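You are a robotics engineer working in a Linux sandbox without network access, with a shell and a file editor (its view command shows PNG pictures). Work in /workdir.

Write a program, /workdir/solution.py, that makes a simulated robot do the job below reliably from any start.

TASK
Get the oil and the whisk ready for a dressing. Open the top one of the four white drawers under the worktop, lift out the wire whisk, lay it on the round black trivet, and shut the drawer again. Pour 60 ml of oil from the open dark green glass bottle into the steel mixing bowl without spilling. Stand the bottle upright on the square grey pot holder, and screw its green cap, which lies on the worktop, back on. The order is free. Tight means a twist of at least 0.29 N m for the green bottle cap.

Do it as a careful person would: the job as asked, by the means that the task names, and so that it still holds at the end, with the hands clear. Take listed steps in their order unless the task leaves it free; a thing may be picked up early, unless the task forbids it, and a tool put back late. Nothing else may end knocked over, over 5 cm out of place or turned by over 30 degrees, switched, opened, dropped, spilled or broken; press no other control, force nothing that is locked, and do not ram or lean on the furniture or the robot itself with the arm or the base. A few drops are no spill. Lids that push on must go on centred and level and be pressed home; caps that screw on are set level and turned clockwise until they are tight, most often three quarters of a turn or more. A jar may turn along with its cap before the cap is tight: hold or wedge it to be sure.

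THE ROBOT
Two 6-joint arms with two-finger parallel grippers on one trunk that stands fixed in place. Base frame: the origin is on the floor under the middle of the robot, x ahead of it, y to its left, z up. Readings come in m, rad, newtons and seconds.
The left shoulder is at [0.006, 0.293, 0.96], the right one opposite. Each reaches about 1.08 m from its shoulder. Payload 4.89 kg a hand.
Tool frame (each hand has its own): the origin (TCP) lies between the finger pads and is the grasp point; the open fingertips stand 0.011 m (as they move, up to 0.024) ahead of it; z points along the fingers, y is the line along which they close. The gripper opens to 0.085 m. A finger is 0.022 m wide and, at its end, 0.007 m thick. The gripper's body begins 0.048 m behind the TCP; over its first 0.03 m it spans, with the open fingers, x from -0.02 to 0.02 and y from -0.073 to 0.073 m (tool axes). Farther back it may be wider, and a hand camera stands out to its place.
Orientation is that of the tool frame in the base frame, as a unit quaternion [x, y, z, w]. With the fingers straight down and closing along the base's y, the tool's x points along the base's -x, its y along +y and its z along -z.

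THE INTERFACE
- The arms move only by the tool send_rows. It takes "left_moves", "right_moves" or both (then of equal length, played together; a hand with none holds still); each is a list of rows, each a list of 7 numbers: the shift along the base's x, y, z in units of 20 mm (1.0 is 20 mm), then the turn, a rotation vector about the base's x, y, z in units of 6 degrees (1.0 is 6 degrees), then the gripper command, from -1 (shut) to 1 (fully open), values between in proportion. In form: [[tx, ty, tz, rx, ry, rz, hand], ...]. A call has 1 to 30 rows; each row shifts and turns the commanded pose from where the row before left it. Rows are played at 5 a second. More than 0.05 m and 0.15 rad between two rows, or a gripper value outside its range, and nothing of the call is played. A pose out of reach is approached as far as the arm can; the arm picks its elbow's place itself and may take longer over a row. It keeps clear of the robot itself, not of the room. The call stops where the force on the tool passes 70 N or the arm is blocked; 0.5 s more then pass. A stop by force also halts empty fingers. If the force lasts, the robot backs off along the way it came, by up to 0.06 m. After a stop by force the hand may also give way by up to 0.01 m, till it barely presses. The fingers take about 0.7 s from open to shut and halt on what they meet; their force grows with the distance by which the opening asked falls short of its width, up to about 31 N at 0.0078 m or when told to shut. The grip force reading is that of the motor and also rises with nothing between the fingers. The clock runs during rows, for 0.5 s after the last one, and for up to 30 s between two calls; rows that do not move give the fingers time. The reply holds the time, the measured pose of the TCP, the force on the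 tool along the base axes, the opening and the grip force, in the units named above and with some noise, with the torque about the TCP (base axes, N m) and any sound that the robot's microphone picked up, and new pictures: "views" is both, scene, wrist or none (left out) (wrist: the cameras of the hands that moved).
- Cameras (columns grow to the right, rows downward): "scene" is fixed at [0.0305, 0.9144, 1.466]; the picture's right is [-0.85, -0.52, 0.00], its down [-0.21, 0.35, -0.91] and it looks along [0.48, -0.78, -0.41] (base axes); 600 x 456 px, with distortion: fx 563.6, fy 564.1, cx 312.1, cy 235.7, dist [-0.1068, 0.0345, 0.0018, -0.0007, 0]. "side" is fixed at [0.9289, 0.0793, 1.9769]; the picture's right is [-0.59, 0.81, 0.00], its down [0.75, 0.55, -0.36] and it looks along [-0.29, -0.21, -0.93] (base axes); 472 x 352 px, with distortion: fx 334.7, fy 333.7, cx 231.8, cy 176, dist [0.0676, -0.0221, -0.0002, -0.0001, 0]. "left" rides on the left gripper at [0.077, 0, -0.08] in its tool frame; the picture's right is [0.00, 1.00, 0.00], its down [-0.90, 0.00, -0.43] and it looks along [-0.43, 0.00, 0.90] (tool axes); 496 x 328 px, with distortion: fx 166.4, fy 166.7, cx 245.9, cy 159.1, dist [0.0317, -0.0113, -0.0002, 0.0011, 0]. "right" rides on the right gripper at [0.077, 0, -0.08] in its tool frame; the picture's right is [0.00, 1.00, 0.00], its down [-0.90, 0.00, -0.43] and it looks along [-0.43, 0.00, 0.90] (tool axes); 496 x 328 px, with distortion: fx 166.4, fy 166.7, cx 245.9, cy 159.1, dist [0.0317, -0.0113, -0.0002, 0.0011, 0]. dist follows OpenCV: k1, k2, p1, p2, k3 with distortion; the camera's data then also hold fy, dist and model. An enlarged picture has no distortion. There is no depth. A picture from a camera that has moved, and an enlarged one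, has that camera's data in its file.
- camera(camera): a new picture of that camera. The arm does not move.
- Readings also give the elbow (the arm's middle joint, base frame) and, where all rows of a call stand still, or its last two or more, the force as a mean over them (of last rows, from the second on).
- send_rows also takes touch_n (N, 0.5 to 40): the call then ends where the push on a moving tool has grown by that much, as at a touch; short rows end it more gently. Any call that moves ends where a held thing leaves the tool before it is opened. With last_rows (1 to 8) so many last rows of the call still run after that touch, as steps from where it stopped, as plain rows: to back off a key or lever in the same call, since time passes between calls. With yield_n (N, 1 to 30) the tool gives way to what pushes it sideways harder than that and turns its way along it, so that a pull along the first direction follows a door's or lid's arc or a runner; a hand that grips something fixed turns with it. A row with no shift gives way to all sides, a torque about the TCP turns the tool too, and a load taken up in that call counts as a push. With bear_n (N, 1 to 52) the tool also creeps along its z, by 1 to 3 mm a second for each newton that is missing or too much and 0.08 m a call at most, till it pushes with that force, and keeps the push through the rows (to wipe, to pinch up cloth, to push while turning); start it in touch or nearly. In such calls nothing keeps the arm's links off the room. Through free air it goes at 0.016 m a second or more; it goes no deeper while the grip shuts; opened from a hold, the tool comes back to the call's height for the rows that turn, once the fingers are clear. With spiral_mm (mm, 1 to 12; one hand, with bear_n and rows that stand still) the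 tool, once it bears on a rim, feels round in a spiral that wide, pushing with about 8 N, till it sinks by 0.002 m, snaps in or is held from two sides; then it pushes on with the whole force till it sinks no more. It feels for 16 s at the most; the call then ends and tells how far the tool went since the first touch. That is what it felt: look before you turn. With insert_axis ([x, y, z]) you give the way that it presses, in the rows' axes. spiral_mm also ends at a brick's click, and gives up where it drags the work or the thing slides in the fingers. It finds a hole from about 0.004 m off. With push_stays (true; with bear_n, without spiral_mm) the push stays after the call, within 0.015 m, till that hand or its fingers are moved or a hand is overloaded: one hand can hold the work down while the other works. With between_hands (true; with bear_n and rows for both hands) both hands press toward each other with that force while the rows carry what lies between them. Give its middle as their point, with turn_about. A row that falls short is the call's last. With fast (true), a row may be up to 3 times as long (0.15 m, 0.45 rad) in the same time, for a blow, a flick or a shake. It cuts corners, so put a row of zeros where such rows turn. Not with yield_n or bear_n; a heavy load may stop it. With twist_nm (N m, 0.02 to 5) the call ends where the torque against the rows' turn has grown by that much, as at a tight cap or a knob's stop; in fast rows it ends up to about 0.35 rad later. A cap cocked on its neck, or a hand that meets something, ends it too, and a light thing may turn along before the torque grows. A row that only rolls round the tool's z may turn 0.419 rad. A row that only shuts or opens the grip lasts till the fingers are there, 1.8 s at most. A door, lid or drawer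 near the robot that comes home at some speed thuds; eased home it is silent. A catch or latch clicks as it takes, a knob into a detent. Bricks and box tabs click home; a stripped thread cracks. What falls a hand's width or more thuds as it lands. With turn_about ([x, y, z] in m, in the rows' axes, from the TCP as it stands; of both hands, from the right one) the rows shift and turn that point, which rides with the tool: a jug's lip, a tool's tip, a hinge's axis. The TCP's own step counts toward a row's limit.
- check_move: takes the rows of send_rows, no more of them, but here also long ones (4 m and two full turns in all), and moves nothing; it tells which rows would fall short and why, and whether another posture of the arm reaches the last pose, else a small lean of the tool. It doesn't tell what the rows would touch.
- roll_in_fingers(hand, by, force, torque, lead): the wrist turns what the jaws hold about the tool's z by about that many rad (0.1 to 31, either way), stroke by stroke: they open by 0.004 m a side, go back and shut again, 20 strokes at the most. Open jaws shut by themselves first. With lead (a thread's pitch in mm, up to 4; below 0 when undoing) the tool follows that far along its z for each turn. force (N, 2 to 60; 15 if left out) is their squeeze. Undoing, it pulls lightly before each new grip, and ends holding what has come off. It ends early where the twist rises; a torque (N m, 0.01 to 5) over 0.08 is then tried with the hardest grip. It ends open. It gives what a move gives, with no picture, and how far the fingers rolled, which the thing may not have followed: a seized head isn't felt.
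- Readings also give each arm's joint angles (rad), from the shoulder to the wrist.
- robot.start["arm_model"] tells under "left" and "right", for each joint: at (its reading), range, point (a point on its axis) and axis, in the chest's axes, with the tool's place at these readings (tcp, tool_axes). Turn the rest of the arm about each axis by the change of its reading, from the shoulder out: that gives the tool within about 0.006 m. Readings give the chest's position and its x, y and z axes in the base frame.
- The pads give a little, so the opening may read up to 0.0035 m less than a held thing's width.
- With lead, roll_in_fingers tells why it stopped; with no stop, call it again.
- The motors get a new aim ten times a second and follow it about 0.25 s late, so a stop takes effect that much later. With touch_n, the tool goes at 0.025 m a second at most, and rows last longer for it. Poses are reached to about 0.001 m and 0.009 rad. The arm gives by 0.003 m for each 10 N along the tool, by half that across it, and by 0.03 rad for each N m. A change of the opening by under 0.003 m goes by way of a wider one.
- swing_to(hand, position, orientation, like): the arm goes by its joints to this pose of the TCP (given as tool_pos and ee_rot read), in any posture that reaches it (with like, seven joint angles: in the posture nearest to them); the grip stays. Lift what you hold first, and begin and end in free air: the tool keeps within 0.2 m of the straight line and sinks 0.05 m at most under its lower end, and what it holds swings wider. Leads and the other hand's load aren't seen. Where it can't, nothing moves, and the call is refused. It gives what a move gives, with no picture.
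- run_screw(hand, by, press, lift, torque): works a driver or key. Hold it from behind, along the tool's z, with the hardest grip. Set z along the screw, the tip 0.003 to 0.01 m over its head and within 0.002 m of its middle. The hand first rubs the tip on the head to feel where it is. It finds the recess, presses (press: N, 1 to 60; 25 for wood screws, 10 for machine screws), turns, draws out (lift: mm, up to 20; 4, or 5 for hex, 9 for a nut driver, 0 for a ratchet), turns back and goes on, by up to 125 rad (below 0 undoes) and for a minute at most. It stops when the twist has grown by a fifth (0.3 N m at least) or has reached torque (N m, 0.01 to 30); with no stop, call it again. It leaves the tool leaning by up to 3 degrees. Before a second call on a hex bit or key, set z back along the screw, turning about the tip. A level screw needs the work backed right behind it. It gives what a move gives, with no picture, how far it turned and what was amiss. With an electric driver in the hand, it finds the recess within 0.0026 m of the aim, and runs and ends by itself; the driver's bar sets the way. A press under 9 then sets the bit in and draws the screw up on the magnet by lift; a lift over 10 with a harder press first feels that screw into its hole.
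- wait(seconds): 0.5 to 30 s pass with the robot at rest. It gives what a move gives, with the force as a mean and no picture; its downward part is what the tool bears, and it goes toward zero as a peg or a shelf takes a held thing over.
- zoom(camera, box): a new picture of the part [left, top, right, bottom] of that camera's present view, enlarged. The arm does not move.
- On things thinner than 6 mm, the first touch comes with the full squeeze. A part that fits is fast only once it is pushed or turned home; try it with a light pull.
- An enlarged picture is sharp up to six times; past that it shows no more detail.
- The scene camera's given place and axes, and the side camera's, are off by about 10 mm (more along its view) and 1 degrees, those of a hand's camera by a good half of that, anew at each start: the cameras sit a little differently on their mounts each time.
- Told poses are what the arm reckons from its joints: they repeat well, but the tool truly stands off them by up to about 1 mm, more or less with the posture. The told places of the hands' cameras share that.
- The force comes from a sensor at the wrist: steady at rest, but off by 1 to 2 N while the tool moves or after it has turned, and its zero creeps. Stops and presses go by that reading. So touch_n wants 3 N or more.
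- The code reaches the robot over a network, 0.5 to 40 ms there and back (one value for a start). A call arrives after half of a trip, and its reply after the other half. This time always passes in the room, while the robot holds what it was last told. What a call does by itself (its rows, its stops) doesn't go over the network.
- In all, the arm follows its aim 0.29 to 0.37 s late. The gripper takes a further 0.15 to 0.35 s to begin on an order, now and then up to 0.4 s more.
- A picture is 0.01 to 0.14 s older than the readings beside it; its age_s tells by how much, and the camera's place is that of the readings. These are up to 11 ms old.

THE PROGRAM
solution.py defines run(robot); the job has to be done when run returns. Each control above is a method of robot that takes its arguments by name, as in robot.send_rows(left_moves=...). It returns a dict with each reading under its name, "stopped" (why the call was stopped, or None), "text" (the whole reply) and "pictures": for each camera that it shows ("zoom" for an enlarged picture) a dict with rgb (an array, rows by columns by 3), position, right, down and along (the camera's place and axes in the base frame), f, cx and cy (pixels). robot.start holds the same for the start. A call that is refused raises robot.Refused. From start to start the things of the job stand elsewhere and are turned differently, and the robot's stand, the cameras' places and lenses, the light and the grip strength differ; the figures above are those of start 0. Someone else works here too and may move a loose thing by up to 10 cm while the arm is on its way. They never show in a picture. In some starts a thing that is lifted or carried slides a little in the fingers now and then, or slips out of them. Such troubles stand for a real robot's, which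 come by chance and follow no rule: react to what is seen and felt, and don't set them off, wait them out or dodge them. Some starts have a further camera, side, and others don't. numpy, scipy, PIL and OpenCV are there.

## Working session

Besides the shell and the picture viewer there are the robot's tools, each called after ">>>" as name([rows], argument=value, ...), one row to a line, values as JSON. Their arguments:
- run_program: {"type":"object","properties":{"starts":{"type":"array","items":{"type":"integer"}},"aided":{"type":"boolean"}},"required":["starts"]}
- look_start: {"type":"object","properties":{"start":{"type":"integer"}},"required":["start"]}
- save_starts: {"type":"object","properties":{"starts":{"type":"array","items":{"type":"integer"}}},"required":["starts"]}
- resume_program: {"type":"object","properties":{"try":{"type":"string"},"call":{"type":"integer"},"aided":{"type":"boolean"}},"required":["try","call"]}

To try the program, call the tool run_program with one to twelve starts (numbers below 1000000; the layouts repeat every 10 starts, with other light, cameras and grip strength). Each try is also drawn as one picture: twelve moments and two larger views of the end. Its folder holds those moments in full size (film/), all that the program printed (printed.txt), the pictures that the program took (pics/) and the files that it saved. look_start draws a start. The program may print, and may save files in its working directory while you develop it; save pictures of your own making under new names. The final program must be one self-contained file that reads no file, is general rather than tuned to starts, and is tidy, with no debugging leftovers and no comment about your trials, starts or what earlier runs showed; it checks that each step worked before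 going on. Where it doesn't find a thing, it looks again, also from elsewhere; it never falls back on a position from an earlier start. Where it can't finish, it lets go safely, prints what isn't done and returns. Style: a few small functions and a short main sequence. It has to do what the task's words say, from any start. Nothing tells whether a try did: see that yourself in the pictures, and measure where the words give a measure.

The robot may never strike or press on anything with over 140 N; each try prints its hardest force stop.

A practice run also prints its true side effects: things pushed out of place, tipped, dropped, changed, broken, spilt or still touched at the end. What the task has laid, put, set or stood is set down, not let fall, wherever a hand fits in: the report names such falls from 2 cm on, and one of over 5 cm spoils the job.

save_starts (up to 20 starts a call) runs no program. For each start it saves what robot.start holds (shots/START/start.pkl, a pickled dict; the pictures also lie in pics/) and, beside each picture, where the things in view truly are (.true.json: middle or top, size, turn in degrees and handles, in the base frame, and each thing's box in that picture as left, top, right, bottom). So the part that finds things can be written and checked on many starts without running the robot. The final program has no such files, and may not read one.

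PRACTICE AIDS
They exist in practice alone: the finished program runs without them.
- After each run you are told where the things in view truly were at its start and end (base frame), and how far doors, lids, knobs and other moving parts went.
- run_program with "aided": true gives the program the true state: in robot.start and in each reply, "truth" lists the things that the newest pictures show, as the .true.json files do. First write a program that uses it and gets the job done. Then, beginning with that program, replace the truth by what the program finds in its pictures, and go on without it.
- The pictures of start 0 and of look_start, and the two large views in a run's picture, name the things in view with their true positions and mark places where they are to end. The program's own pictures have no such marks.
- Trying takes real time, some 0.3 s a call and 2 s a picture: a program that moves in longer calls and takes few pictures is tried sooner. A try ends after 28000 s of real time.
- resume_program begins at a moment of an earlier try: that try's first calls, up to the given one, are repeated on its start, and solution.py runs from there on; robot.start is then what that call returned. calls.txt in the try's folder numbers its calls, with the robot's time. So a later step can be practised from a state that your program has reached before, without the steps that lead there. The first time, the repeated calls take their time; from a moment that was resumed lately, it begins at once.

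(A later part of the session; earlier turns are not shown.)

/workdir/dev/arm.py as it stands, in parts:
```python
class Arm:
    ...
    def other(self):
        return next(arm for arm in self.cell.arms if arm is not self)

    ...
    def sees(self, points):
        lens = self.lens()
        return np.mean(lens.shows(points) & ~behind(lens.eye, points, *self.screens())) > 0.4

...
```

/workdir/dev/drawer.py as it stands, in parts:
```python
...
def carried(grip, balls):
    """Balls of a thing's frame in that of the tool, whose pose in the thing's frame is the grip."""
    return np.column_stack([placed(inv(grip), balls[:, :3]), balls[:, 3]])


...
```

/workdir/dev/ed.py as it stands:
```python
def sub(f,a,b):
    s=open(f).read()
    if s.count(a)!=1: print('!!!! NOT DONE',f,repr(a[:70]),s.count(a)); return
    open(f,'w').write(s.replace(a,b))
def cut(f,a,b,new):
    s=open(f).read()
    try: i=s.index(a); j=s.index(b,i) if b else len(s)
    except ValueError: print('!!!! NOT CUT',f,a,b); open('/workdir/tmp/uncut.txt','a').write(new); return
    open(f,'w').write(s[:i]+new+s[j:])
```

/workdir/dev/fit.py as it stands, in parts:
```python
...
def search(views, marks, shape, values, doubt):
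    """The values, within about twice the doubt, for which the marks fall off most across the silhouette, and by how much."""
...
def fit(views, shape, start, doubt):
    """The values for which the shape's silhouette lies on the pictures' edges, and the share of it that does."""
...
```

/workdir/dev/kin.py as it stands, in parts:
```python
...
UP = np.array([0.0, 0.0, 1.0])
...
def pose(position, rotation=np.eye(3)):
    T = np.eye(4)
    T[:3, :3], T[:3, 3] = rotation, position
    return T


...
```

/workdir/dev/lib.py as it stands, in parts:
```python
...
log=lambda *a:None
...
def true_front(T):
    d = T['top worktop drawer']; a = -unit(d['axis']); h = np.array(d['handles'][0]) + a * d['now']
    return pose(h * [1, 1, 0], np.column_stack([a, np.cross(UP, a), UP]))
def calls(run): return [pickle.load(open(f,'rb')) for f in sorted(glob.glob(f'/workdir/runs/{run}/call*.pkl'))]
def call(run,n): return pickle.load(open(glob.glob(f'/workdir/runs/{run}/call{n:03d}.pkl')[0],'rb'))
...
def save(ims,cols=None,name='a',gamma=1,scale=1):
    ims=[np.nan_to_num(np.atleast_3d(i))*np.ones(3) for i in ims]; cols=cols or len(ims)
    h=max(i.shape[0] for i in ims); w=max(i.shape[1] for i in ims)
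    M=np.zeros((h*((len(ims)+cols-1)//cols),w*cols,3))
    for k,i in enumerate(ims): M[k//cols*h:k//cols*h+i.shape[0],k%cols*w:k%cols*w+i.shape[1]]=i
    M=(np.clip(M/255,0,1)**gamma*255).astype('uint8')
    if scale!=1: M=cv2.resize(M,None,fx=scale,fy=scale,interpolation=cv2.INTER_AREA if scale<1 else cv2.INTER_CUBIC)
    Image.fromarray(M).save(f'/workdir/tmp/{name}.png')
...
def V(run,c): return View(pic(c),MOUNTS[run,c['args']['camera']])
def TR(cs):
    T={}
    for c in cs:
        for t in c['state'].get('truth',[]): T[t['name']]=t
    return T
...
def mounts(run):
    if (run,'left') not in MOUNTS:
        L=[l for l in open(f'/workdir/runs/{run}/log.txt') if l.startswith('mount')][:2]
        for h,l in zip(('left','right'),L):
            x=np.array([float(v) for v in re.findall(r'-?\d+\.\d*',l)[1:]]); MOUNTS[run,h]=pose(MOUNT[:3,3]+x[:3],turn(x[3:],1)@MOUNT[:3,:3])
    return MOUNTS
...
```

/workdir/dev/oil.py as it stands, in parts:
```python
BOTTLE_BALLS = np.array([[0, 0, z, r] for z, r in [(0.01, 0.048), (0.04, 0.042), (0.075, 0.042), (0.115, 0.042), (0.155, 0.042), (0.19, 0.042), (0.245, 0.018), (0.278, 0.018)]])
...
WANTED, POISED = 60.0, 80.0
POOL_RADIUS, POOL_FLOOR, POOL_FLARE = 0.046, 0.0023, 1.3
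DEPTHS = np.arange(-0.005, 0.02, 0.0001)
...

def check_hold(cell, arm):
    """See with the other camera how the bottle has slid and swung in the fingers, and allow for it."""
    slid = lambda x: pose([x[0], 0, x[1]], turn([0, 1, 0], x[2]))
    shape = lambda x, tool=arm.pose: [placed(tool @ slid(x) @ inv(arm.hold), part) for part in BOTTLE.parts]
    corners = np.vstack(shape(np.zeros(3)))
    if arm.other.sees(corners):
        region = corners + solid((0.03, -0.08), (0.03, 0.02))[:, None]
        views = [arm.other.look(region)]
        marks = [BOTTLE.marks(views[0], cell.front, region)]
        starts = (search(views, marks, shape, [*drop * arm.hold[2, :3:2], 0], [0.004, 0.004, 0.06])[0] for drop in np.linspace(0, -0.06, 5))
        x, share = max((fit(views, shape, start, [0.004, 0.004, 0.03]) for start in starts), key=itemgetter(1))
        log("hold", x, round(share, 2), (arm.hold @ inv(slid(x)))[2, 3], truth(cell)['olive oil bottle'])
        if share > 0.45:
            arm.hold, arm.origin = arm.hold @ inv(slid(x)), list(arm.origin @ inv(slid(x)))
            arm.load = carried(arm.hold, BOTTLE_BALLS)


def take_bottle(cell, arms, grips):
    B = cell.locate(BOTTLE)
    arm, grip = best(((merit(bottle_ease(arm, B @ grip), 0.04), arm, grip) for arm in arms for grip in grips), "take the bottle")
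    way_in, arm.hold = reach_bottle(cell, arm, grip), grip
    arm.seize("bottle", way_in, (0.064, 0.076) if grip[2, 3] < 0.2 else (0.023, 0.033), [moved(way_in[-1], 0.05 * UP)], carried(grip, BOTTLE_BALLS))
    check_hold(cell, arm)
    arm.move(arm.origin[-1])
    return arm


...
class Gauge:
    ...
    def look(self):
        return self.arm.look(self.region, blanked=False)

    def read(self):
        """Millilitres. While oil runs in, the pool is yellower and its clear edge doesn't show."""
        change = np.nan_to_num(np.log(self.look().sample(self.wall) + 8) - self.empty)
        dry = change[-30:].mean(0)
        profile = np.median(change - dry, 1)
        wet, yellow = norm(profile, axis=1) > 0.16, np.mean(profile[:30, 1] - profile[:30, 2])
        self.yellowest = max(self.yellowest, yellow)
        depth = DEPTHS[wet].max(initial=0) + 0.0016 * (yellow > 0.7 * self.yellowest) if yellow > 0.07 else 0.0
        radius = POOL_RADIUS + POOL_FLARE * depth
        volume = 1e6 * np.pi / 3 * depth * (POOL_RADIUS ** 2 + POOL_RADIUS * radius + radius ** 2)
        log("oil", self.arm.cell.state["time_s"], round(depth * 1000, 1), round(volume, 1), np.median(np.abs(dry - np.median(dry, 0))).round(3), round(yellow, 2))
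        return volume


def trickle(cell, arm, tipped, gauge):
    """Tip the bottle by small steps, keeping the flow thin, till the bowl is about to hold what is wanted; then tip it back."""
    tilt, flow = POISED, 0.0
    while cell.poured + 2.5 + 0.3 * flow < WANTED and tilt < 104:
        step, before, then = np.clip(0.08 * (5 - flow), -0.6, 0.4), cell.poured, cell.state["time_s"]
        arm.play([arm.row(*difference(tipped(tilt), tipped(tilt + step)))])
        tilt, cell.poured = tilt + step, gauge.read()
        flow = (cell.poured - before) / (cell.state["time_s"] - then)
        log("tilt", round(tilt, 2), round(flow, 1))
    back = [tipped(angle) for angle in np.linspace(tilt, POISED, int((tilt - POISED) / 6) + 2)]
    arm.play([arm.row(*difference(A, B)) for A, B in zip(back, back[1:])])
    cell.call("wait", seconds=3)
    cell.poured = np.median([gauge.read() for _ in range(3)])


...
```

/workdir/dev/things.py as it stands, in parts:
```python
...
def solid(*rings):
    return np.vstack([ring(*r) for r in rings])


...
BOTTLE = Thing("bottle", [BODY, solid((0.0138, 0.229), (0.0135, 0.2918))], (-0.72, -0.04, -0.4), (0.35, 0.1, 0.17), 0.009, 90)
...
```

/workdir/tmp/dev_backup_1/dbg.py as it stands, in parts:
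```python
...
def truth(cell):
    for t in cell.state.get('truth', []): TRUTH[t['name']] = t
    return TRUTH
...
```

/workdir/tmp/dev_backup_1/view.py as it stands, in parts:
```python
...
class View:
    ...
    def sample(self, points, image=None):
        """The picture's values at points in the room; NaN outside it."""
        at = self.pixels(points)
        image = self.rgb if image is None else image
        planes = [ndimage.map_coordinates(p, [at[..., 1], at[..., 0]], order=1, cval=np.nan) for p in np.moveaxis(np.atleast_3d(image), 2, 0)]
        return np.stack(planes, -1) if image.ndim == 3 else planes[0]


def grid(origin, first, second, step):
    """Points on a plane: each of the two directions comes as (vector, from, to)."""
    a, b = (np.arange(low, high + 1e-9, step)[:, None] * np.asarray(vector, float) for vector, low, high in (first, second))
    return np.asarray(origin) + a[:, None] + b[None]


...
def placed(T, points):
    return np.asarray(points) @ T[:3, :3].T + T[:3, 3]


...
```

>>> run_program(starts=[54,45,59], aided=true)

```text
start 54: the program ran to its end; ended at 262 s after 319 calls; force stops 0; side effects: olive oil is still touched; picture: runs/013_start54/film.png
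truly, at the start (base frame, m): top worktop drawer middle [0.895, 0.263, 0.746], slid to 0.0 (shut 0.0, open 0.475); trivet middle [0.874, 0.078, 0.879], turned -46.0 degrees; olive oil bottle middle [0.503, 0.557, 1.016], turned 28.0 degrees; steel mixing bowl middle [0.87, 0.52, 0.922], turned 45.0 degrees; pot holder middle [0.728, 0.262, 0.876], turned -45.0 degrees
truly, at the end (base frame, m): top worktop drawer middle [0.895, 0.263, 0.746], slid to 0.0 (shut 0.0, open 0.475); trivet middle [0.874, 0.078, 0.879], turned -46.0 degrees; olive oil bottle middle [0.927, 0.842, 1.103], turned 59.0 degrees; steel mixing bowl middle [0.87, 0.52, 0.922], turned 45.0 degrees; pot holder middle [0.728, 0.262, 0.876], turned -45.0 degrees; kitchen scale middle [0.912, 0.842, 0.879], turned -45.0 degrees; kitchen scale tare button middle [0.89, 0.742, 0.889], slid to -0.0 (shut 0.0, open 0.002); oven glove middle [0.669, 0.727, 0.884], turned -54.0 degrees; glass serving plate middle [0.671, 1.026, 0.881], turned -45.0 degrees; green bottle cap middle [0.594, 0.326, 0.881], turned -45.0 degrees
truly, parts that move: top worktop drawer slides from 0 (shut) to 475 (open) mm: 0 at the start, 0 to 0 on the way, 0 at the end; kitchen scale tare button slides from 0 (shut) to 2 (open) mm: -0 at the start, -0 to -0 on the way, -0 at the end; dial turns from 0 (shut) to 355 (open) degrees: 0 at the start, 0 to 0 on the way, 0 at the end

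start 45: the program ran to its end; ended at 283 s after 314 calls; force stops 0; side effects: olive oil is still touched; picture: runs/013_start45/film.png
truly, at the start (base frame, m): top worktop drawer middle [0.895, 0.192, 0.746], slid to 0.0 (shut 0.0, open 0.475); trivet middle [0.928, -0.02, 0.879], turned -50.0 degrees; olive oil bottle middle [0.488, 0.374, 1.016], turned 16.0 degrees; steel mixing bowl middle [0.876, 0.413, 0.922], turned -25.0 degrees; pot holder middle [0.741, 0.129, 0.876], turned 159.0 degrees; green bottle cap middle [0.594, 0.255, 0.881], turned -45.0 degrees
truly, at the end (base frame, m): top worktop drawer middle [0.895, 0.192, 0.746], slid to 0.0 (shut 0.0, open 0.475); trivet middle [0.928, -0.02, 0.879], turned -50.0 degrees; olive oil bottle middle [0.921, 0.776, 1.103], turned 55.0 degrees; steel mixing bowl middle [0.876, 0.413, 0.922], turned -25.0 degrees; pot holder middle [0.741, 0.129, 0.876], turned 159.0 degrees; kitchen scale middle [0.912, 0.771, 0.879], turned -45.0 degrees; kitchen scale tare button middle [0.89, 0.671, 0.889], slid to -0.0 (shut 0.0, open 0.002); green bottle cap middle [0.594, 0.255, 0.881], turned -45.0 degrees; oven glove middle [0.669, 0.656, 0.884], turned -54.0 degrees; glass serving plate middle [0.671, 0.955, 0.881], turned -45.0 degrees
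truly, parts that move: top worktop drawer slides from 0 (shut) to 475 (open) mm: 0 at the start, 0 to 0 on the way, 0 at the end; kitchen scale tare button slides from 0 (shut) to 2 (open) mm: -0 at the start, -0 to -0 on the way, -0 at the end; dial turns from 0 (shut) to 355 (open) degrees: 0 at the start, 0 to 0 on the way, 0 at the end

start 59: the program ran to its end; ended at 276 s after 325 calls; force stops 0; side effects: olive oil is still touched; picture: runs/013_start59/film.png
truly, at the start (base frame, m): top worktop drawer middle [0.824, 0.404, 0.746], slid to 0.0 (shut 0.0, open 0.475); trivet middle [0.853, 0.168, 0.879], turned 60.0 degrees; olive oil bottle middle [0.478, 0.695, 1.016], turned -110.0 degrees; steel mixing bowl middle [0.868, 0.702, 0.922], turned -141.0 degrees; pot holder middle [0.641, 0.409, 0.876], turned -43.0 degrees
truly, at the end (base frame, m): top worktop drawer middle [0.824, 0.404, 0.746], slid to 0.0 (shut 0.0, open 0.475); trivet middle [0.853, 0.168, 0.879], turned 60.0 degrees; olive oil bottle middle [0.855, 0.986, 1.103], turned -46.0 degrees; steel mixing bowl middle [0.868, 0.702, 0.922], turned -141.0 degrees; pot holder middle [0.641, 0.409, 0.876], turned -43.0 degrees; kitchen scale middle [0.841, 0.983, 0.879], turned -45.0 degrees; kitchen scale tare button middle [0.819, 0.884, 0.889], slid to -0.0 (shut 0.0, open 0.002); oven glove middle [0.598, 0.868, 0.884], turned -54.0 degrees; glass serving plate middle [0.601, 1.167, 0.881], turned -45.0 degrees; dial middle [1.181, 0.771, 0.918], turned to 0.0 degrees (shut 0.0, open 355.0); kitchen timer middle [1.181, 0.771, 0.887], turned -45.0 degrees
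truly, parts that move: top worktop drawer slides from 0 (shut) to 475 (open) mm: 0 at the start, 0 to 0 on the way, 0 at the end; kitchen scale tare button slides from 0 (shut) to 2 (open) mm: -0 at the start, -0 to -0 on the way, -0 at the end; dial turns from 0 (shut) to 355 (open) degrees: 0 at the start, 0 to 0 on the way, 0 at the end
```

```bash
cd /workdir/dev && cat > t4.py <<'E'
from lib import *
ims=[]
for run in sys.argv[1:]:
    mounts(run); d=None; out=[]
    for l in open(f'/workdir/runs/{run}/log.txt'):
        if l.startswith('oil'): d=l.split()[2]
        if l.startswith('WEIGH'):
            n=int(l.split()[1]); out.append((d,round(float(l.split()[2]),1))); F=true_front(TR([call(run,3),call(run,n)]+calls(run)[:14])) if not d else F
            p=placed(F,np.array([.58,.397,.888])); vs=[]
            for k in (0,3):
                try: v=V(run,call(run,n+k)); vs.append(v)
                except Exception as e: pass
            P=placed(F,grid([.58,.397,.888],([-1,0,0],-.025,.025),([0,-1,0],-.05,.05),.0005))
            ims.append(np.vstack([v.sample(P) for v in (vs*2)[:2]]))
    print(run,out)
save(ims,4)
E
python3 t4.py 013_start54 013_start45 013_start59; grep -h "^hold" ../runs/013*/log.txt | sed "s/'size': [^]]*], //" | cut -c1-200
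```

```text
013_start54 [(None, 0.0), ('6.3', 49.8), ('6.7', 53.5), ('9.1', 77.4)]
013_start45 [(None, 0.0), ('6.7', 53.5), ('7.1', 57.3), ('8.8', 74.3)]
013_start59 [(None, 0.0), ('7.1', 57.3), ('7.3', 59.2), ('9.0', 76.3)]
hold [-0.0004 -0.0001  0.027 ] 0.63 0.12457519614689957 {'name': 'olive oil bottle', 'centre': [0.488, 0.374, 1.065], 'yaw': 16.0, 'tilt': 0, 'foot_top_z': [0.919, 1.211]}
hold [-0.0025  0.004  -0.0036] 0.61 0.12417792089837143 {'name': 'olive oil bottle', 'centre': [0.727, 0.323, 1.152], 'yaw': 45.0, 'tilt': 0, 'foot_top_z': [1.005, 1.298]}
hold [-0.0017  0.0014 -0.0045] 0.55 0.1241778603557372 {'name': 'olive oil bottle', 'centre': [0.503, 0.555, 1.065], 'yaw': 28.0, 'tilt': 0, 'foot_top_z': [0.918, 1.211]}
hold [ 0.0007 -0.0043 -0.1123] 0.41 0.12227778052956623 {'name': 'olive oil bottle', 'centre': [0.81, 0.686, 1.149], 'yaw': 80.0, 'tilt': 0, 'foot_top_z': [1.003, 1.296]}
hold [ 0.0014  0.0018 -0.0065] 0.91 0.12704242808771127 {'name': 'olive oil bottle', 'centre': [0.479, 0.694, 1.066], 'yaw': -111.0, 'tilt': 0, 'foot_top_z': [0.92, 1.212]}
hold [ 0.0032 -0.0044 -0.1134] 0.51 0.12710123929331768 {'name': 'olive oil bottle', 'centre': [0.778, 0.85, 1.156], 'yaw': -77.0, 'tilt': 0, 'foot_top_z': [1.01, 1.302]}
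```

View /workdir/tmp/a.png

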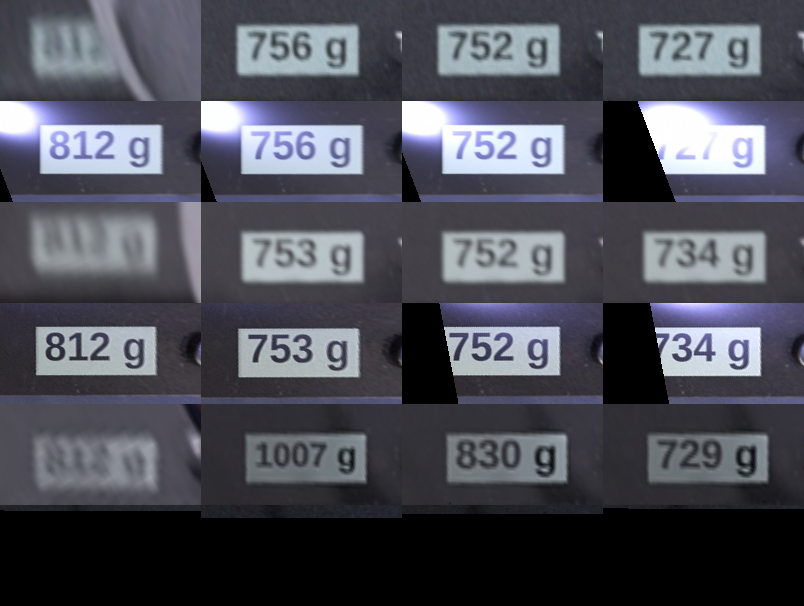

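```bash
cd /workdir/dev && python3 - <<'E'
from ed import *
cut('oil.py','def check_hold(','def take_bottle(','''def check_hold(cell, arm):
    """See with the other camera how far the bottle has slid down in the fingers, and allow for it."""
    B = arm.pose @ inv(arm.hold)
    shape = lambda shift: [placed(B, part) + shift for part in BOTTLE.parts]
    if arm.other.sees(placed(B, BOTTLE.corners)):
        region = placed(B, BOTTLE.corners) + solid((0.03, -0.08), (0.03, 0.02))[:, None]
        view = arm.other.look(region)
        marks = BOTTLE.marks(view, cell.front, region)
        starts = (search([view], [marks], shape, -drop * UP, [0.002, 0.002, 0.004])[0] for drop in np.linspace(0, 0.06, 5))
        shift, share = max((fit([view], shape, start, [0.002, 0.002, 0.004]) for start in starts), key=lambda f: f[1] + f[0][2])
        log("hold", shift, round(share, 2), B[2, 3] + shift[2], truth(cell).get('olive oil bottle', {}).get('foot_top_z'))
        if share > 0.4:
            rise = pose(-shift * UP)
            arm.hold, arm.origin = rise @ arm.hold, list(rise @ arm.origin)
            arm.load = carried(arm.hold, BOTTLE_BALLS)


''')
cut('oil.py','        radius = POOL_RADIUS + POOL_FLARE * depth','        log("oil"','        volume = POOL_ML * depth\n')
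sub('oil.py','POOL_RADIUS, POOL_FLOOR, POOL_FLARE = 0.046, 0.0023, 1.3','POOL_RADIUS, POOL_FLOOR, POOL_FLARE, POOL_ML = 0.046, 0.0023, 1.3, 9600')
sub('oil.py','np.clip(0.08 * (5 - flow), -0.6, 0.4)','np.clip(0.07 * (5 - flow), -0.6, 0.35)')
sub('oil.py','cell.poured + 2.5 + 0.3 * flow','cell.poured + 3 + 0.3 * flow')
E
./mk && ./mocks 0 3
```

```text
Done.|0 sim 245 cpu 7|
Done.|1 sim 254 cpu 7|
Done.|3 sim 257 cpu 8|
Done.|2 sim 288 cpu 14|
```

>>> run_program(starts=[44,45,50,51,62,53,56,57,58,69,64,65], aided=true)

```text
start 44: the program ran to its end; ended at 349 s after 267 calls; force stops 0; side effects: none; picture: runs/014_start44/film.png
truly, at the start (base frame, m): top worktop drawer middle [0.895, 0.262, 0.746], slid to 0.0 (shut 0.0, open 0.475); trivet middle [0.874, 0.078, 0.879], turned -46.0 degrees; olive oil bottle middle [0.503, 0.556, 1.016], turned 28.0 degrees; steel mixing bowl middle [0.87, 0.52, 0.922], turned 45.0 degrees; pot holder middle [0.728, 0.261, 0.876], turned -45.0 degrees
truly, at the end (base frame, m): top worktop drawer middle [0.895, 0.262, 0.746], slid to 0.0 (shut 0.0, open 0.475); whisk middle [0.885, 0.077, 0.913], turned -21.0 degrees; trivet middle [0.874, 0.078, 0.879], turned -46.0 degrees; olive oil bottle middle [0.718, 0.245, 1.026], turned 9.0 degrees; steel mixing bowl middle [0.87, 0.52, 0.922], turned 45.0 degrees; pot holder middle [0.729, 0.261, 0.876], turned -45.0 degrees; green bottle cap middle [0.715, 0.245, 1.165], turned 42.0 degrees
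truly, parts that move: top worktop drawer slides from 0 (shut) to 475 (open) mm: 0 at the start, 0 to 457.8 on the way, 0 at the end; second worktop drawer slides from 0 (shut) to 475 (open) mm: 0 at the start, 0 to 0 on the way, 0 at the end; oven temperature dial turns from 0 (shut) to 280 (open) degrees: 0 at the start, 0 to 0 on the way, 0 at the end; third worktop drawer slides from 0 (shut) to 475 (open) mm: 0 at the start, 0 to 0 on the way, 0 at the end; oven timer dial turns from 0 (shut) to 300 (open) degrees: 0 at the start, 0 to 0 on the way, 0 at the end; kitchen scale tare button slides from 0 (shut) to 2 (open) mm: -0 at the start, -0 to -0 on the way, -0 at the end
Done.

start 45: the program ran to its end; ended at 337 s after 254 calls; force stops 0; side effects: none; picture: runs/014_start45/film.png
truly, at the start (base frame, m): top worktop drawer middle [0.895, 0.192, 0.746], slid to 0.0 (shut 0.0, open 0.475); trivet middle [0.928, -0.02, 0.879], turned -50.0 degrees; olive oil bottle middle [0.488, 0.374, 1.016], turned 16.0 degrees; steel mixing bowl middle [0.876, 0.413, 0.922], turned -25.0 degrees; pot holder middle [0.741, 0.129, 0.876], turned 159.0 degrees; green bottle cap middle [0.594, 0.255, 0.881], turned -45.0 degrees
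truly, at the end (base frame, m): top worktop drawer middle [0.895, 0.192, 0.746], slid to 0.0 (shut 0.0, open 0.475); whisk middle [0.943, -0.013, 0.913], turned 20.0 degrees; trivet middle [0.928, -0.02, 0.879], turned -50.0 degrees; olive oil bottle middle [0.748, 0.132, 1.026], turned 10.0 degrees; steel mixing bowl middle [0.876, 0.413, 0.922], turned -25.0 degrees; pot holder middle [0.74, 0.129, 0.876], turned 159.0 degrees; green bottle cap middle [0.751, 0.133, 1.165], turned 25.0 degrees
truly, parts that move: top worktop drawer slides from 0 (shut) to 475 (open) mm: 0 at the start, 0 to 459.7 on the way, 0 at the end; second worktop drawer slides from 0 (shut) to 475 (open) mm: 0 at the start, 0 to 0 on the way, 0 at the end; oven temperature dial turns from 0 (shut) to 280 (open) degrees: 0 at the start, 0 to 0 on the way, 0 at the end; third worktop drawer slides from 0 (shut) to 475 (open) mm: 0 at the start, 0 to 0 on the way, 0 at the end; oven timer dial turns from 0 (shut) to 300 (open) degrees: 0 at the start, 0 to 0 on the way, 0 at the end; kitchen scale tare button slides from 0 (shut) to 2 (open) mm: -0 at the start, -0 to -0 on the way, -0 at the end; dial turns from 0 (shut) to 355 (open) degrees: 0 at the start, 0 to 0 on the way, 0 at the end
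Done.

start 50: the program ran to its end; ended at 234 s after 223 calls; force stops 0; side effects: none; picture: runs/014_start50/film.png
truly, at the start (base frame, m): top worktop drawer middle [0.828, -0.329, 0.746], slid to 0.0 (shut 0.0, open 0.475); trivet middle [0.66, -0.381, 0.879], turned -46.0 degrees; olive oil bottle middle [0.932, 0.04, 1.016], turned 148.0 degrees; steel mixing bowl middle [1.065, -0.307, 0.922], turned -49.0 degrees; pot holder middle [0.814, -0.15, 0.876], turned -142.0 degrees
truly, at the end (base frame, m): top worktop drawer middle [0.828, -0.329, 0.746], slid to 0.0 (shut 0.0, open 0.475); whisk middle [0.643, -0.383, 0.913], turned 179.0 degrees; trivet middle [0.66, -0.381, 0.879], turned -46.0 degrees; olive oil bottle middle [0.803, -0.13, 1.026], turned 92.0 degrees; steel mixing bowl middle [1.065, -0.307, 0.922], turned -49.0 degrees; pot holder middle [0.814, -0.15, 0.876], turned -142.0 degrees
truly, parts that move: top worktop drawer slides from 0 (shut) to 475 (open) mm: 0 at the start, 0 to 421.2 on the way, 0 at the end; second worktop drawer slides from 0 (shut) to 475 (open) mm: 0 at the start, 0 to 0 on the way, 0 at the end; third worktop drawer slides from 0 (shut) to 475 (open) mm: 0 at the start, 0 to 0 on the way, 0 at the end; oven temperature dial turns from 0 (shut) to 280 (open) degrees: 0 at the start, 0 to 0 on the way, 0 at the end; oven timer dial turns from 0 (shut) to 300 (open) degrees: 0 at the start, 0 to 0 on the way, 0 at the end
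cap_bottle: no arm can screw the cap on
cap_bottle: no arm can screw the cap on
cap_bottle: no arm can screw the cap on
cap_bottle: no arm can screw the cap on
cap_bottle: no arm can screw the cap on
Not done: cap screwed tight

start 51: the program ran to its end; ended at 491 s after 351 calls; force stops 0; side effects: none; picture: runs/014_start51/film.png
truly, at the start (base frame, m): top worktop drawer middle [0.965, 0.192, 0.746], slid to 0.0 (shut 0.0, open 0.475); trivet middle [0.96, 0.023, 0.879], turned 140.0 degrees; olive oil bottle middle [0.68, 0.435, 1.016], turned 96.0 degrees; steel mixing bowl middle [0.901, 0.386, 0.922], turned 136.0 degrees; pot holder middle [0.777, 0.15, 0.876], turned -44.0 degrees
truly, at the end (base frame, m): top worktop drawer middle [0.965, 0.192, 0.746], slid to 0.0 (shut 0.0, open 0.475); whisk middle [0.972, 0.02, 0.913], turned -21.0 degrees; trivet middle [0.96, 0.023, 0.879], turned 140.0 degrees; olive oil bottle middle [0.77, 0.115, 1.026], turned 88.0 degrees; steel mixing bowl middle [0.901, 0.386, 0.922], turned 136.0 degrees; pot holder middle [0.78, 0.151, 0.876], turned -44.0 degrees; green bottle cap middle [0.767, 0.112, 1.165], turned 56.0 degrees
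truly, parts that move: top worktop drawer slides from 0 (shut) to 475 (open) mm: 0 at the start, 0 to 455.8 on the way, 0 at the end; second worktop drawer slides from 0 (shut) to 475 (open) mm: 0 at the start, 0 to 0 on the way, 0 at the end; oven temperature dial turns from 0 (shut) to 280 (open) degrees: 0 at the start, 0 to 0 on the way, 0 at the end; third worktop drawer slides from 0 (shut) to 475 (open) mm: 0 at the start, 0 to 0 on the way, 0 at the end; oven timer dial turns from 0 (shut) to 300 (open) degrees: 0 at the start, 0 to 0 on the way, 0 at the end
cap_bottle: the cap doesn't go over the neck
cap_bottle: the cap doesn't go over the neck
Done.

start 62: the program ran to its end; ended at 392 s after 275 calls; force stops 0; side effects: none; picture: runs/014_start62/film.png
truly, at the start (base frame, m): top worktop drawer middle [0.918, -0.247, 0.746], slid to 0.0 (shut 0.0, open 0.475); trivet middle [0.799, -0.339, 0.879], turned 3.0 degrees; olive oil bottle middle [0.881, 0.206, 1.016], turned 70.0 degrees; steel mixing bowl middle [1.02, -0.05, 0.922], turned -90.0 degrees; pot holder middle [0.8, -0.13, 0.876], turned -90.0 degrees
truly, at the end (base frame, m): top worktop drawer middle [0.918, -0.247, 0.746], slid to -0.0 (shut 0.0, open 0.475); whisk middle [0.808, -0.347, 0.913], turned -41.0 degrees; trivet middle [0.799, -0.339, 0.879], turned 3.0 degrees; olive oil bottle middle [0.784, -0.131, 1.026], turned -2.0 degrees; steel mixing bowl middle [1.02, -0.05, 0.922], turned -90.0 degrees; pot holder middle [0.801, -0.131, 0.876], turned -90.0 degrees; green bottle cap middle [0.782, -0.129, 1.165], turned 74.0 degrees
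truly, parts that move: top worktop drawer slides from 0 (shut) to 475 (open) mm: 0 at the start, 0 to 466.2 on the way, -0 at the end; second worktop drawer slides from 0 (shut) to 475 (open) mm: 0 at the start, 0 to 0 on the way, 0 at the end; oven temperature dial turns from 0 (shut) to 280 (open) degrees: 0 at the start, 0 to 0 on the way, 0 at the end; third worktop drawer slides from 0 (shut) to 475 (open) mm: 0 at the start, 0 to 0 on the way, 0 at the end; oven timer dial turns from 0 (shut) to 300 (open) degrees: 0 at the start, 0 to 0 on the way, 0 at the end; kitchen scale tare button slides from 0 (shut) to 2 (open) mm: -0 at the start, -0 to -0 on the way, -0 at the end
Done.

start 53: the program ran to its end; ended at 330 s after 254 calls; force stops 0; side effects: none; picture: runs/014_start53/film.png
truly, at the start (base frame, m): top worktop drawer middle [0.93, 0.157, 0.746], slid to 0.0 (shut 0.0, open 0.475); trivet middle [0.927, -0.041, 0.879], turned 50.0 degrees; olive oil bottle middle [0.478, 0.333, 1.016], turned -53.0 degrees; steel mixing bowl middle [0.969, 0.401, 0.922], turned -46.0 degrees; pot holder middle [0.734, 0.12, 0.876], turned 45.0 degrees; green bottle cap middle [0.629, 0.219, 0.881], turned -45.0 degrees
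truly, at the end (base frame, m): top worktop drawer middle [0.93, 0.157, 0.746], slid to 0.0 (shut 0.0, open 0.475); whisk middle [0.951, -0.04, 0.913], turned -1.0 degrees; trivet middle [0.927, -0.041, 0.879], turned 50.0 degrees; olive oil bottle middle [0.738, 0.104, 1.026], turned -34.0 degrees; steel mixing bowl middle [0.969, 0.401, 0.922], turned -46.0 degrees; pot holder middle [0.735, 0.121, 0.876], turned 45.0 degrees; green bottle cap middle [0.737, 0.101, 1.165], turned 52.0 degrees
truly, parts that move: top worktop drawer slides from 0 (shut) to 475 (open) mm: 0 at the start, 0 to 459.1 on the way, 0 at the end; second worktop drawer slides from 0 (shut) to 475 (open) mm: 0 at the start, 0 to 0 on the way, 0 at the end; oven temperature dial turns from 0 (shut) to 280 (open) degrees: 0 at the start, 0 to 0 on the way, 0 at the end; third worktop drawer slides from 0 (shut) to 475 (open) mm: 0 at the start, 0 to 0 on the way, 0 at the end; oven timer dial turns from 0 (shut) to 300 (open) degrees: 0 at the start, 0 to 0 on the way, 0 at the end; kitchen scale tare button slides from 0 (shut) to 2 (open) mm: -0 at the start, -0 to -0 on the way, -0 at the end; dial turns from 0 (shut) to 355 (open) degrees: 0 at the start, 0 to 0 on the way, 0 at the end
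Done.

start 56: the program ran to its end; ended at 329 s after 261 calls; force stops 0; side effects: none; picture: runs/014_start56/film.png
truly, at the start (base frame, m): top worktop drawer middle [0.93, 0.156, 0.746], slid to 0.0 (shut 0.0, open 0.475); trivet middle [0.972, -0.064, 0.879], turned -49.0 degrees; olive oil bottle middle [0.491, 0.42, 1.016], turned 1.0 degrees; steel mixing bowl middle [0.974, 0.441, 0.922], turned -126.0 degrees; pot holder middle [0.789, 0.093, 0.876], turned 125.0 degrees; green bottle cap middle [0.629, 0.219, 0.881], turned -45.0 degrees
truly, at the end (base frame, m): top worktop drawer middle [0.93, 0.156, 0.746], slid to -0.0 (shut 0.0, open 0.475); whisk middle [0.994, -0.058, 0.913], turned 19.0 degrees; trivet middle [0.972, -0.064, 0.879], turned -49.0 degrees; olive oil bottle middle [0.799, 0.077, 1.026], turned -1.0 degrees; steel mixing bowl middle [0.974, 0.441, 0.922], turned -126.0 degrees; pot holder middle [0.788, 0.093, 0.876], turned 125.0 degrees
truly, parts that move: top worktop drawer slides from 0 (shut) to 475 (open) mm: 0 at the start, 0 to 457.8 on the way, -0 at the end; second worktop drawer slides from 0 (shut) to 475 (open) mm: 0 at the start, 0 to 0 on the way, 0 at the end; oven temperature dial turns from 0 (shut) to 280 (open) degrees: 0 at the start, 0 to 0 on the way, 0 at the end; third worktop drawer slides from 0 (shut) to 475 (open) mm: 0 at the start, 0 to 0 on the way, 0 at the end; oven timer dial turns from 0 (shut) to 300 (open) degrees: 0 at the start, 0 to 0 on the way, 0 at the end; kitchen scale tare button slides from 0 (shut) to 2 (open) mm: -0 at the start, -0 to -0 on the way, -0 at the end
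Done.

start 57: the program ran to its end; ended at 324 s after 262 calls; force stops 0; side effects: none; picture: runs/014_start57/film.png
truly, at the start (base frame, m): top worktop drawer middle [0.965, 0.263, 0.746], slid to 0.0 (shut 0.0, open 0.475); trivet middle [0.989, 0.03, 0.879], turned -130.0 degrees; olive oil bottle middle [0.725, 0.399, 1.016], turned 171.0 degrees; steel mixing bowl middle [0.898, 0.474, 0.922], turned -45.0 degrees; pot holder middle [0.842, 0.195, 0.876], turned -23.0 degrees; green bottle cap middle [0.665, 0.326, 0.881], turned -45.0 degrees
truly, at the end (base frame, m): top worktop drawer middle [0.965, 0.263, 0.746], slid to -0.0 (shut 0.0, open 0.475); whisk middle [0.978, 0.023, 0.913], turned -170.0 degrees; trivet middle [0.989, 0.03, 0.879], turned -130.0 degrees; olive oil bottle middle [0.833, 0.177, 1.026], turned 178.0 degrees; steel mixing bowl middle [0.898, 0.474, 0.922], turned -45.0 degrees; pot holder middle [0.843, 0.194, 0.876], turned -23.0 degrees
truly, parts that move: top worktop drawer slides from 0 (shut) to 475 (open) mm: 0 at the start, 0 to 462.2 on the way, -0 at the end; second worktop drawer slides from 0 (shut) to 475 (open) mm: 0 at the start, 0 to 0 on the way, 0 at the end; oven temperature dial turns from 0 (shut) to 280 (open) degrees: 0 at the start, 0 to 0 on the way, 0 at the end; third worktop drawer slides from 0 (shut) to 475 (open) mm: 0 at the start, 0 to 0 on the way, 0 at the end; oven timer dial turns from 0 (shut) to 300 (open) degrees: 0 at the start, 0 to 0 on the way, 0 at the end; kitchen scale tare button slides from 0 (shut) to 2 (open) mm: -0 at the start, -0 to -0 on the way, -0 at the end
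Done.

start 58: the program ran to its end; ended at 729 s after 433 calls; force stops 0; side effects: none; picture: runs/014_start58/film.png
truly, at the start (base frame, m): top worktop drawer middle [0.757, -0.258, 0.746], slid to 0.0 (shut 0.0, open 0.475); trivet middle [0.579, -0.231, 0.879], turned 162.0 degrees; olive oil bottle middle [0.957, 0.04, 1.016], turned 70.0 degrees; steel mixing bowl middle [0.969, -0.24, 0.922], turned 122.0 degrees; pot holder middle [0.756, -0.092, 0.876], turned -135.0 degrees
truly, at the end (base frame, m): top worktop drawer middle [0.757, -0.258, 0.746], slid to 0.0 (shut 0.0, open 0.475); whisk middle [0.595, -0.227, 0.913], turned 1.0 degrees; trivet middle [0.579, -0.231, 0.879], turned 162.0 degrees; olive oil bottle middle [0.76, -0.074, 1.026], turned 0.0 degrees; steel mixing bowl middle [0.969, -0.24, 0.922], turned 122.0 degrees; pot holder middle [0.757, -0.091, 0.876], turned -135.0 degrees
truly, parts that move: top worktop drawer slides from 0 (shut) to 475 (open) mm: 0 at the start, 0 to 337.9 on the way, 0 at the end; second worktop drawer slides from 0 (shut) to 475 (open) mm: 0 at the start, 0 to 0 on the way, 0 at the end; oven temperature dial turns from 0 (shut) to 280 (open) degrees: 0 at the start, 0 to 0 on the way, 0 at the end; third worktop drawer slides from 0 (shut) to 475 (open) mm: 0 at the start, 0 to 0 on the way, 0 at the end; oven timer dial turns from 0 (shut) to 300 (open) degrees: 0 at the start, 0 to 0 on the way, 0 at the end
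cap_bottle: the cap doesn't go over the neck
cap_bottle: the cap doesn't go over the neck
cap_bottle: the cap doesn't go over the neck
cap_bottle: the cap doesn't go over the neck
cap_bottle: the cap doesn't go over the neck
Not done: cap screwed tight

start 69: the program ran to its end; ended at 329 s after 253 calls; force stops 0; side effects: none; picture: runs/014_start69/film.png
truly, at the start (base frame, m): top worktop drawer middle [0.824, 0.404, 0.746], slid to 0.0 (shut 0.0, open 0.475); trivet middle [0.853, 0.168, 0.879], turned 60.0 degrees; olive oil bottle middle [0.479, 0.695, 1.016], turned -111.0 degrees; steel mixing bowl middle [0.868, 0.701, 0.922], turned -141.0 degrees; pot holder middle [0.641, 0.409, 0.876], turned -43.0 degrees; green bottle cap middle [0.523, 0.467, 0.881], turned -45.0 degrees
truly, at the end (base frame, m): top worktop drawer middle [0.824, 0.404, 0.746], slid to -0.0 (shut 0.0, open 0.475); whisk middle [0.848, 0.18, 0.913], turned 109.0 degrees; trivet middle [0.853, 0.168, 0.879], turned 60.0 degrees; olive oil bottle middle [0.631, 0.396, 1.026], turned 178.0 degrees; steel mixing bowl middle [0.868, 0.701, 0.922], turned -141.0 degrees; pot holder middle [0.643, 0.409, 0.876], turned -43.0 degrees; green bottle cap middle [0.628, 0.395, 1.165], turned 46.0 degrees
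truly, parts that move: top worktop drawer slides from 0 (shut) to 475 (open) mm: 0 at the start, 0 to 426.3 on the way, -0 at the end; second worktop drawer slides from 0 (shut) to 475 (open) mm: 0 at the start, 0 to 0 on the way, 0 at the end; oven temperature dial turns from 0 (shut) to 280 (open) degrees: 0 at the start, 0 to 0 on the way, 0 at the end; third worktop drawer slides from 0 (shut) to 475 (open) mm: 0 at the start, 0 to 0 on the way, 0 at the end; oven timer dial turns from 0 (shut) to 300 (open) degrees: 0 at the start, 0 to 0 on the way, 0 at the end; kitchen scale tare button slides from 0 (shut) to 2 (open) mm: -0 at the start, -0 to -0 on the way, -0 at the end; dial turns from 0 (shut) to 355 (open) degrees: 0 at the start, 0 to 0 on the way, 0 at the end
Done.

start 64: the program ran to its end; ended at 364 s after 256 calls; force stops 0; side effects: none; picture: runs/014_start64/film.png
truly, at the start (base frame, m): top worktop drawer middle [0.895, 0.262, 0.746], slid to 0.0 (shut 0.0, open 0.475); trivet middle [0.874, 0.078, 0.879], turned -46.0 degrees; olive oil bottle middle [0.503, 0.556, 1.016], turned 28.0 degrees; steel mixing bowl middle [0.87, 0.52, 0.922], turned 45.0 degrees; pot holder middle [0.728, 0.261, 0.876], turned -45.0 degrees
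truly, at the end (base frame, m): top worktop drawer middle [0.895, 0.262, 0.746], slid to -0.0 (shut 0.0, open 0.475); whisk middle [0.886, 0.077, 0.913], turned -11.0 degrees; trivet middle [0.874, 0.078, 0.879], turned -46.0 degrees; olive oil bottle middle [0.712, 0.251, 1.026], turned -17.0 degrees; steel mixing bowl middle [0.87, 0.52, 0.922], turned 45.0 degrees; pot holder middle [0.728, 0.261, 0.876], turned -45.0 degrees; green bottle cap middle [0.709, 0.252, 1.165], turned 50.0 degrees
truly, parts that move: top worktop drawer slides from 0 (shut) to 475 (open) mm: 0 at the start, 0 to 457.9 on the way, -0 at the end; second worktop drawer slides from 0 (shut) to 475 (open) mm: 0 at the start, 0 to 0 on the way, 0 at the end; oven temperature dial turns from 0 (shut) to 280 (open) degrees: 0 at the start, 0 to 0 on the way, 0 at the end; third worktop drawer slides from 0 (shut) to 475 (open) mm: 0 at the start, 0 to 0 on the way, 0 at the end; oven timer dial turns from 0 (shut) to 300 (open) degrees: 0 at the start, 0 to 0 on the way, 0 at the end; kitchen scale tare button slides from 0 (shut) to 2 (open) mm: -0 at the start, -0 to -0 on the way, -0 at the end
Done.

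start 65: the program ran to its end; ended at 329 s after 253 calls; force stops 0; side effects: none; picture: runs/014_start65/film.png
truly, at the start (base frame, m): top worktop drawer middle [0.895, 0.192, 0.746], slid to 0.0 (shut 0.0, open 0.475); trivet middle [0.928, -0.021, 0.879], turned -50.0 degrees; olive oil bottle middle [0.489, 0.374, 1.016], turned 16.0 degrees; steel mixing bowl middle [0.876, 0.412, 0.922], turned -25.0 degrees; pot holder middle [0.741, 0.129, 0.876], turned 159.0 degrees; green bottle cap middle [0.594, 0.255, 0.881], turned -45.0 degrees
truly, at the end (base frame, m): top worktop drawer middle [0.895, 0.192, 0.746], slid to -0.0 (shut 0.0, open 0.475); whisk middle [0.943, -0.015, 0.913], turned 19.0 degrees; trivet middle [0.928, -0.021, 0.879], turned -50.0 degrees; olive oil bottle middle [0.745, 0.134, 1.026], turned 9.0 degrees; steel mixing bowl middle [0.876, 0.412, 0.922], turned -25.0 degrees; pot holder middle [0.741, 0.129, 0.876], turned 159.0 degrees; green bottle cap middle [0.748, 0.135, 1.165], turned 65.0 degrees
truly, parts that move: top worktop drawer slides from 0 (shut) to 475 (open) mm: 0 at the start, 0 to 458.6 on the way, -0 at the end; second worktop drawer slides from 0 (shut) to 475 (open) mm: 0 at the start, 0 to 0 on the way, 0 at the end; oven temperature dial turns from 0 (shut) to 280 (open) degrees: 0 at the start, 0 to 0 on the way, 0 at the end; third worktop drawer slides from 0 (shut) to 475 (open) mm: 0 at the start, 0 to 0 on the way, 0 at the end; oven timer dial turns from 0 (shut) to 300 (open) degrees: 0 at the start, 0 to 0 on the way, 0 at the end; kitchen scale tare button slides from 0 (shut) to 2 (open) mm: -0 at the start, -0 to -0 on the way, -0 at the end; dial turns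 from 0 (shut) to 355 (open) degrees: 0 at the start, 0 to 0 on the way, 0 at the end
Done.
```

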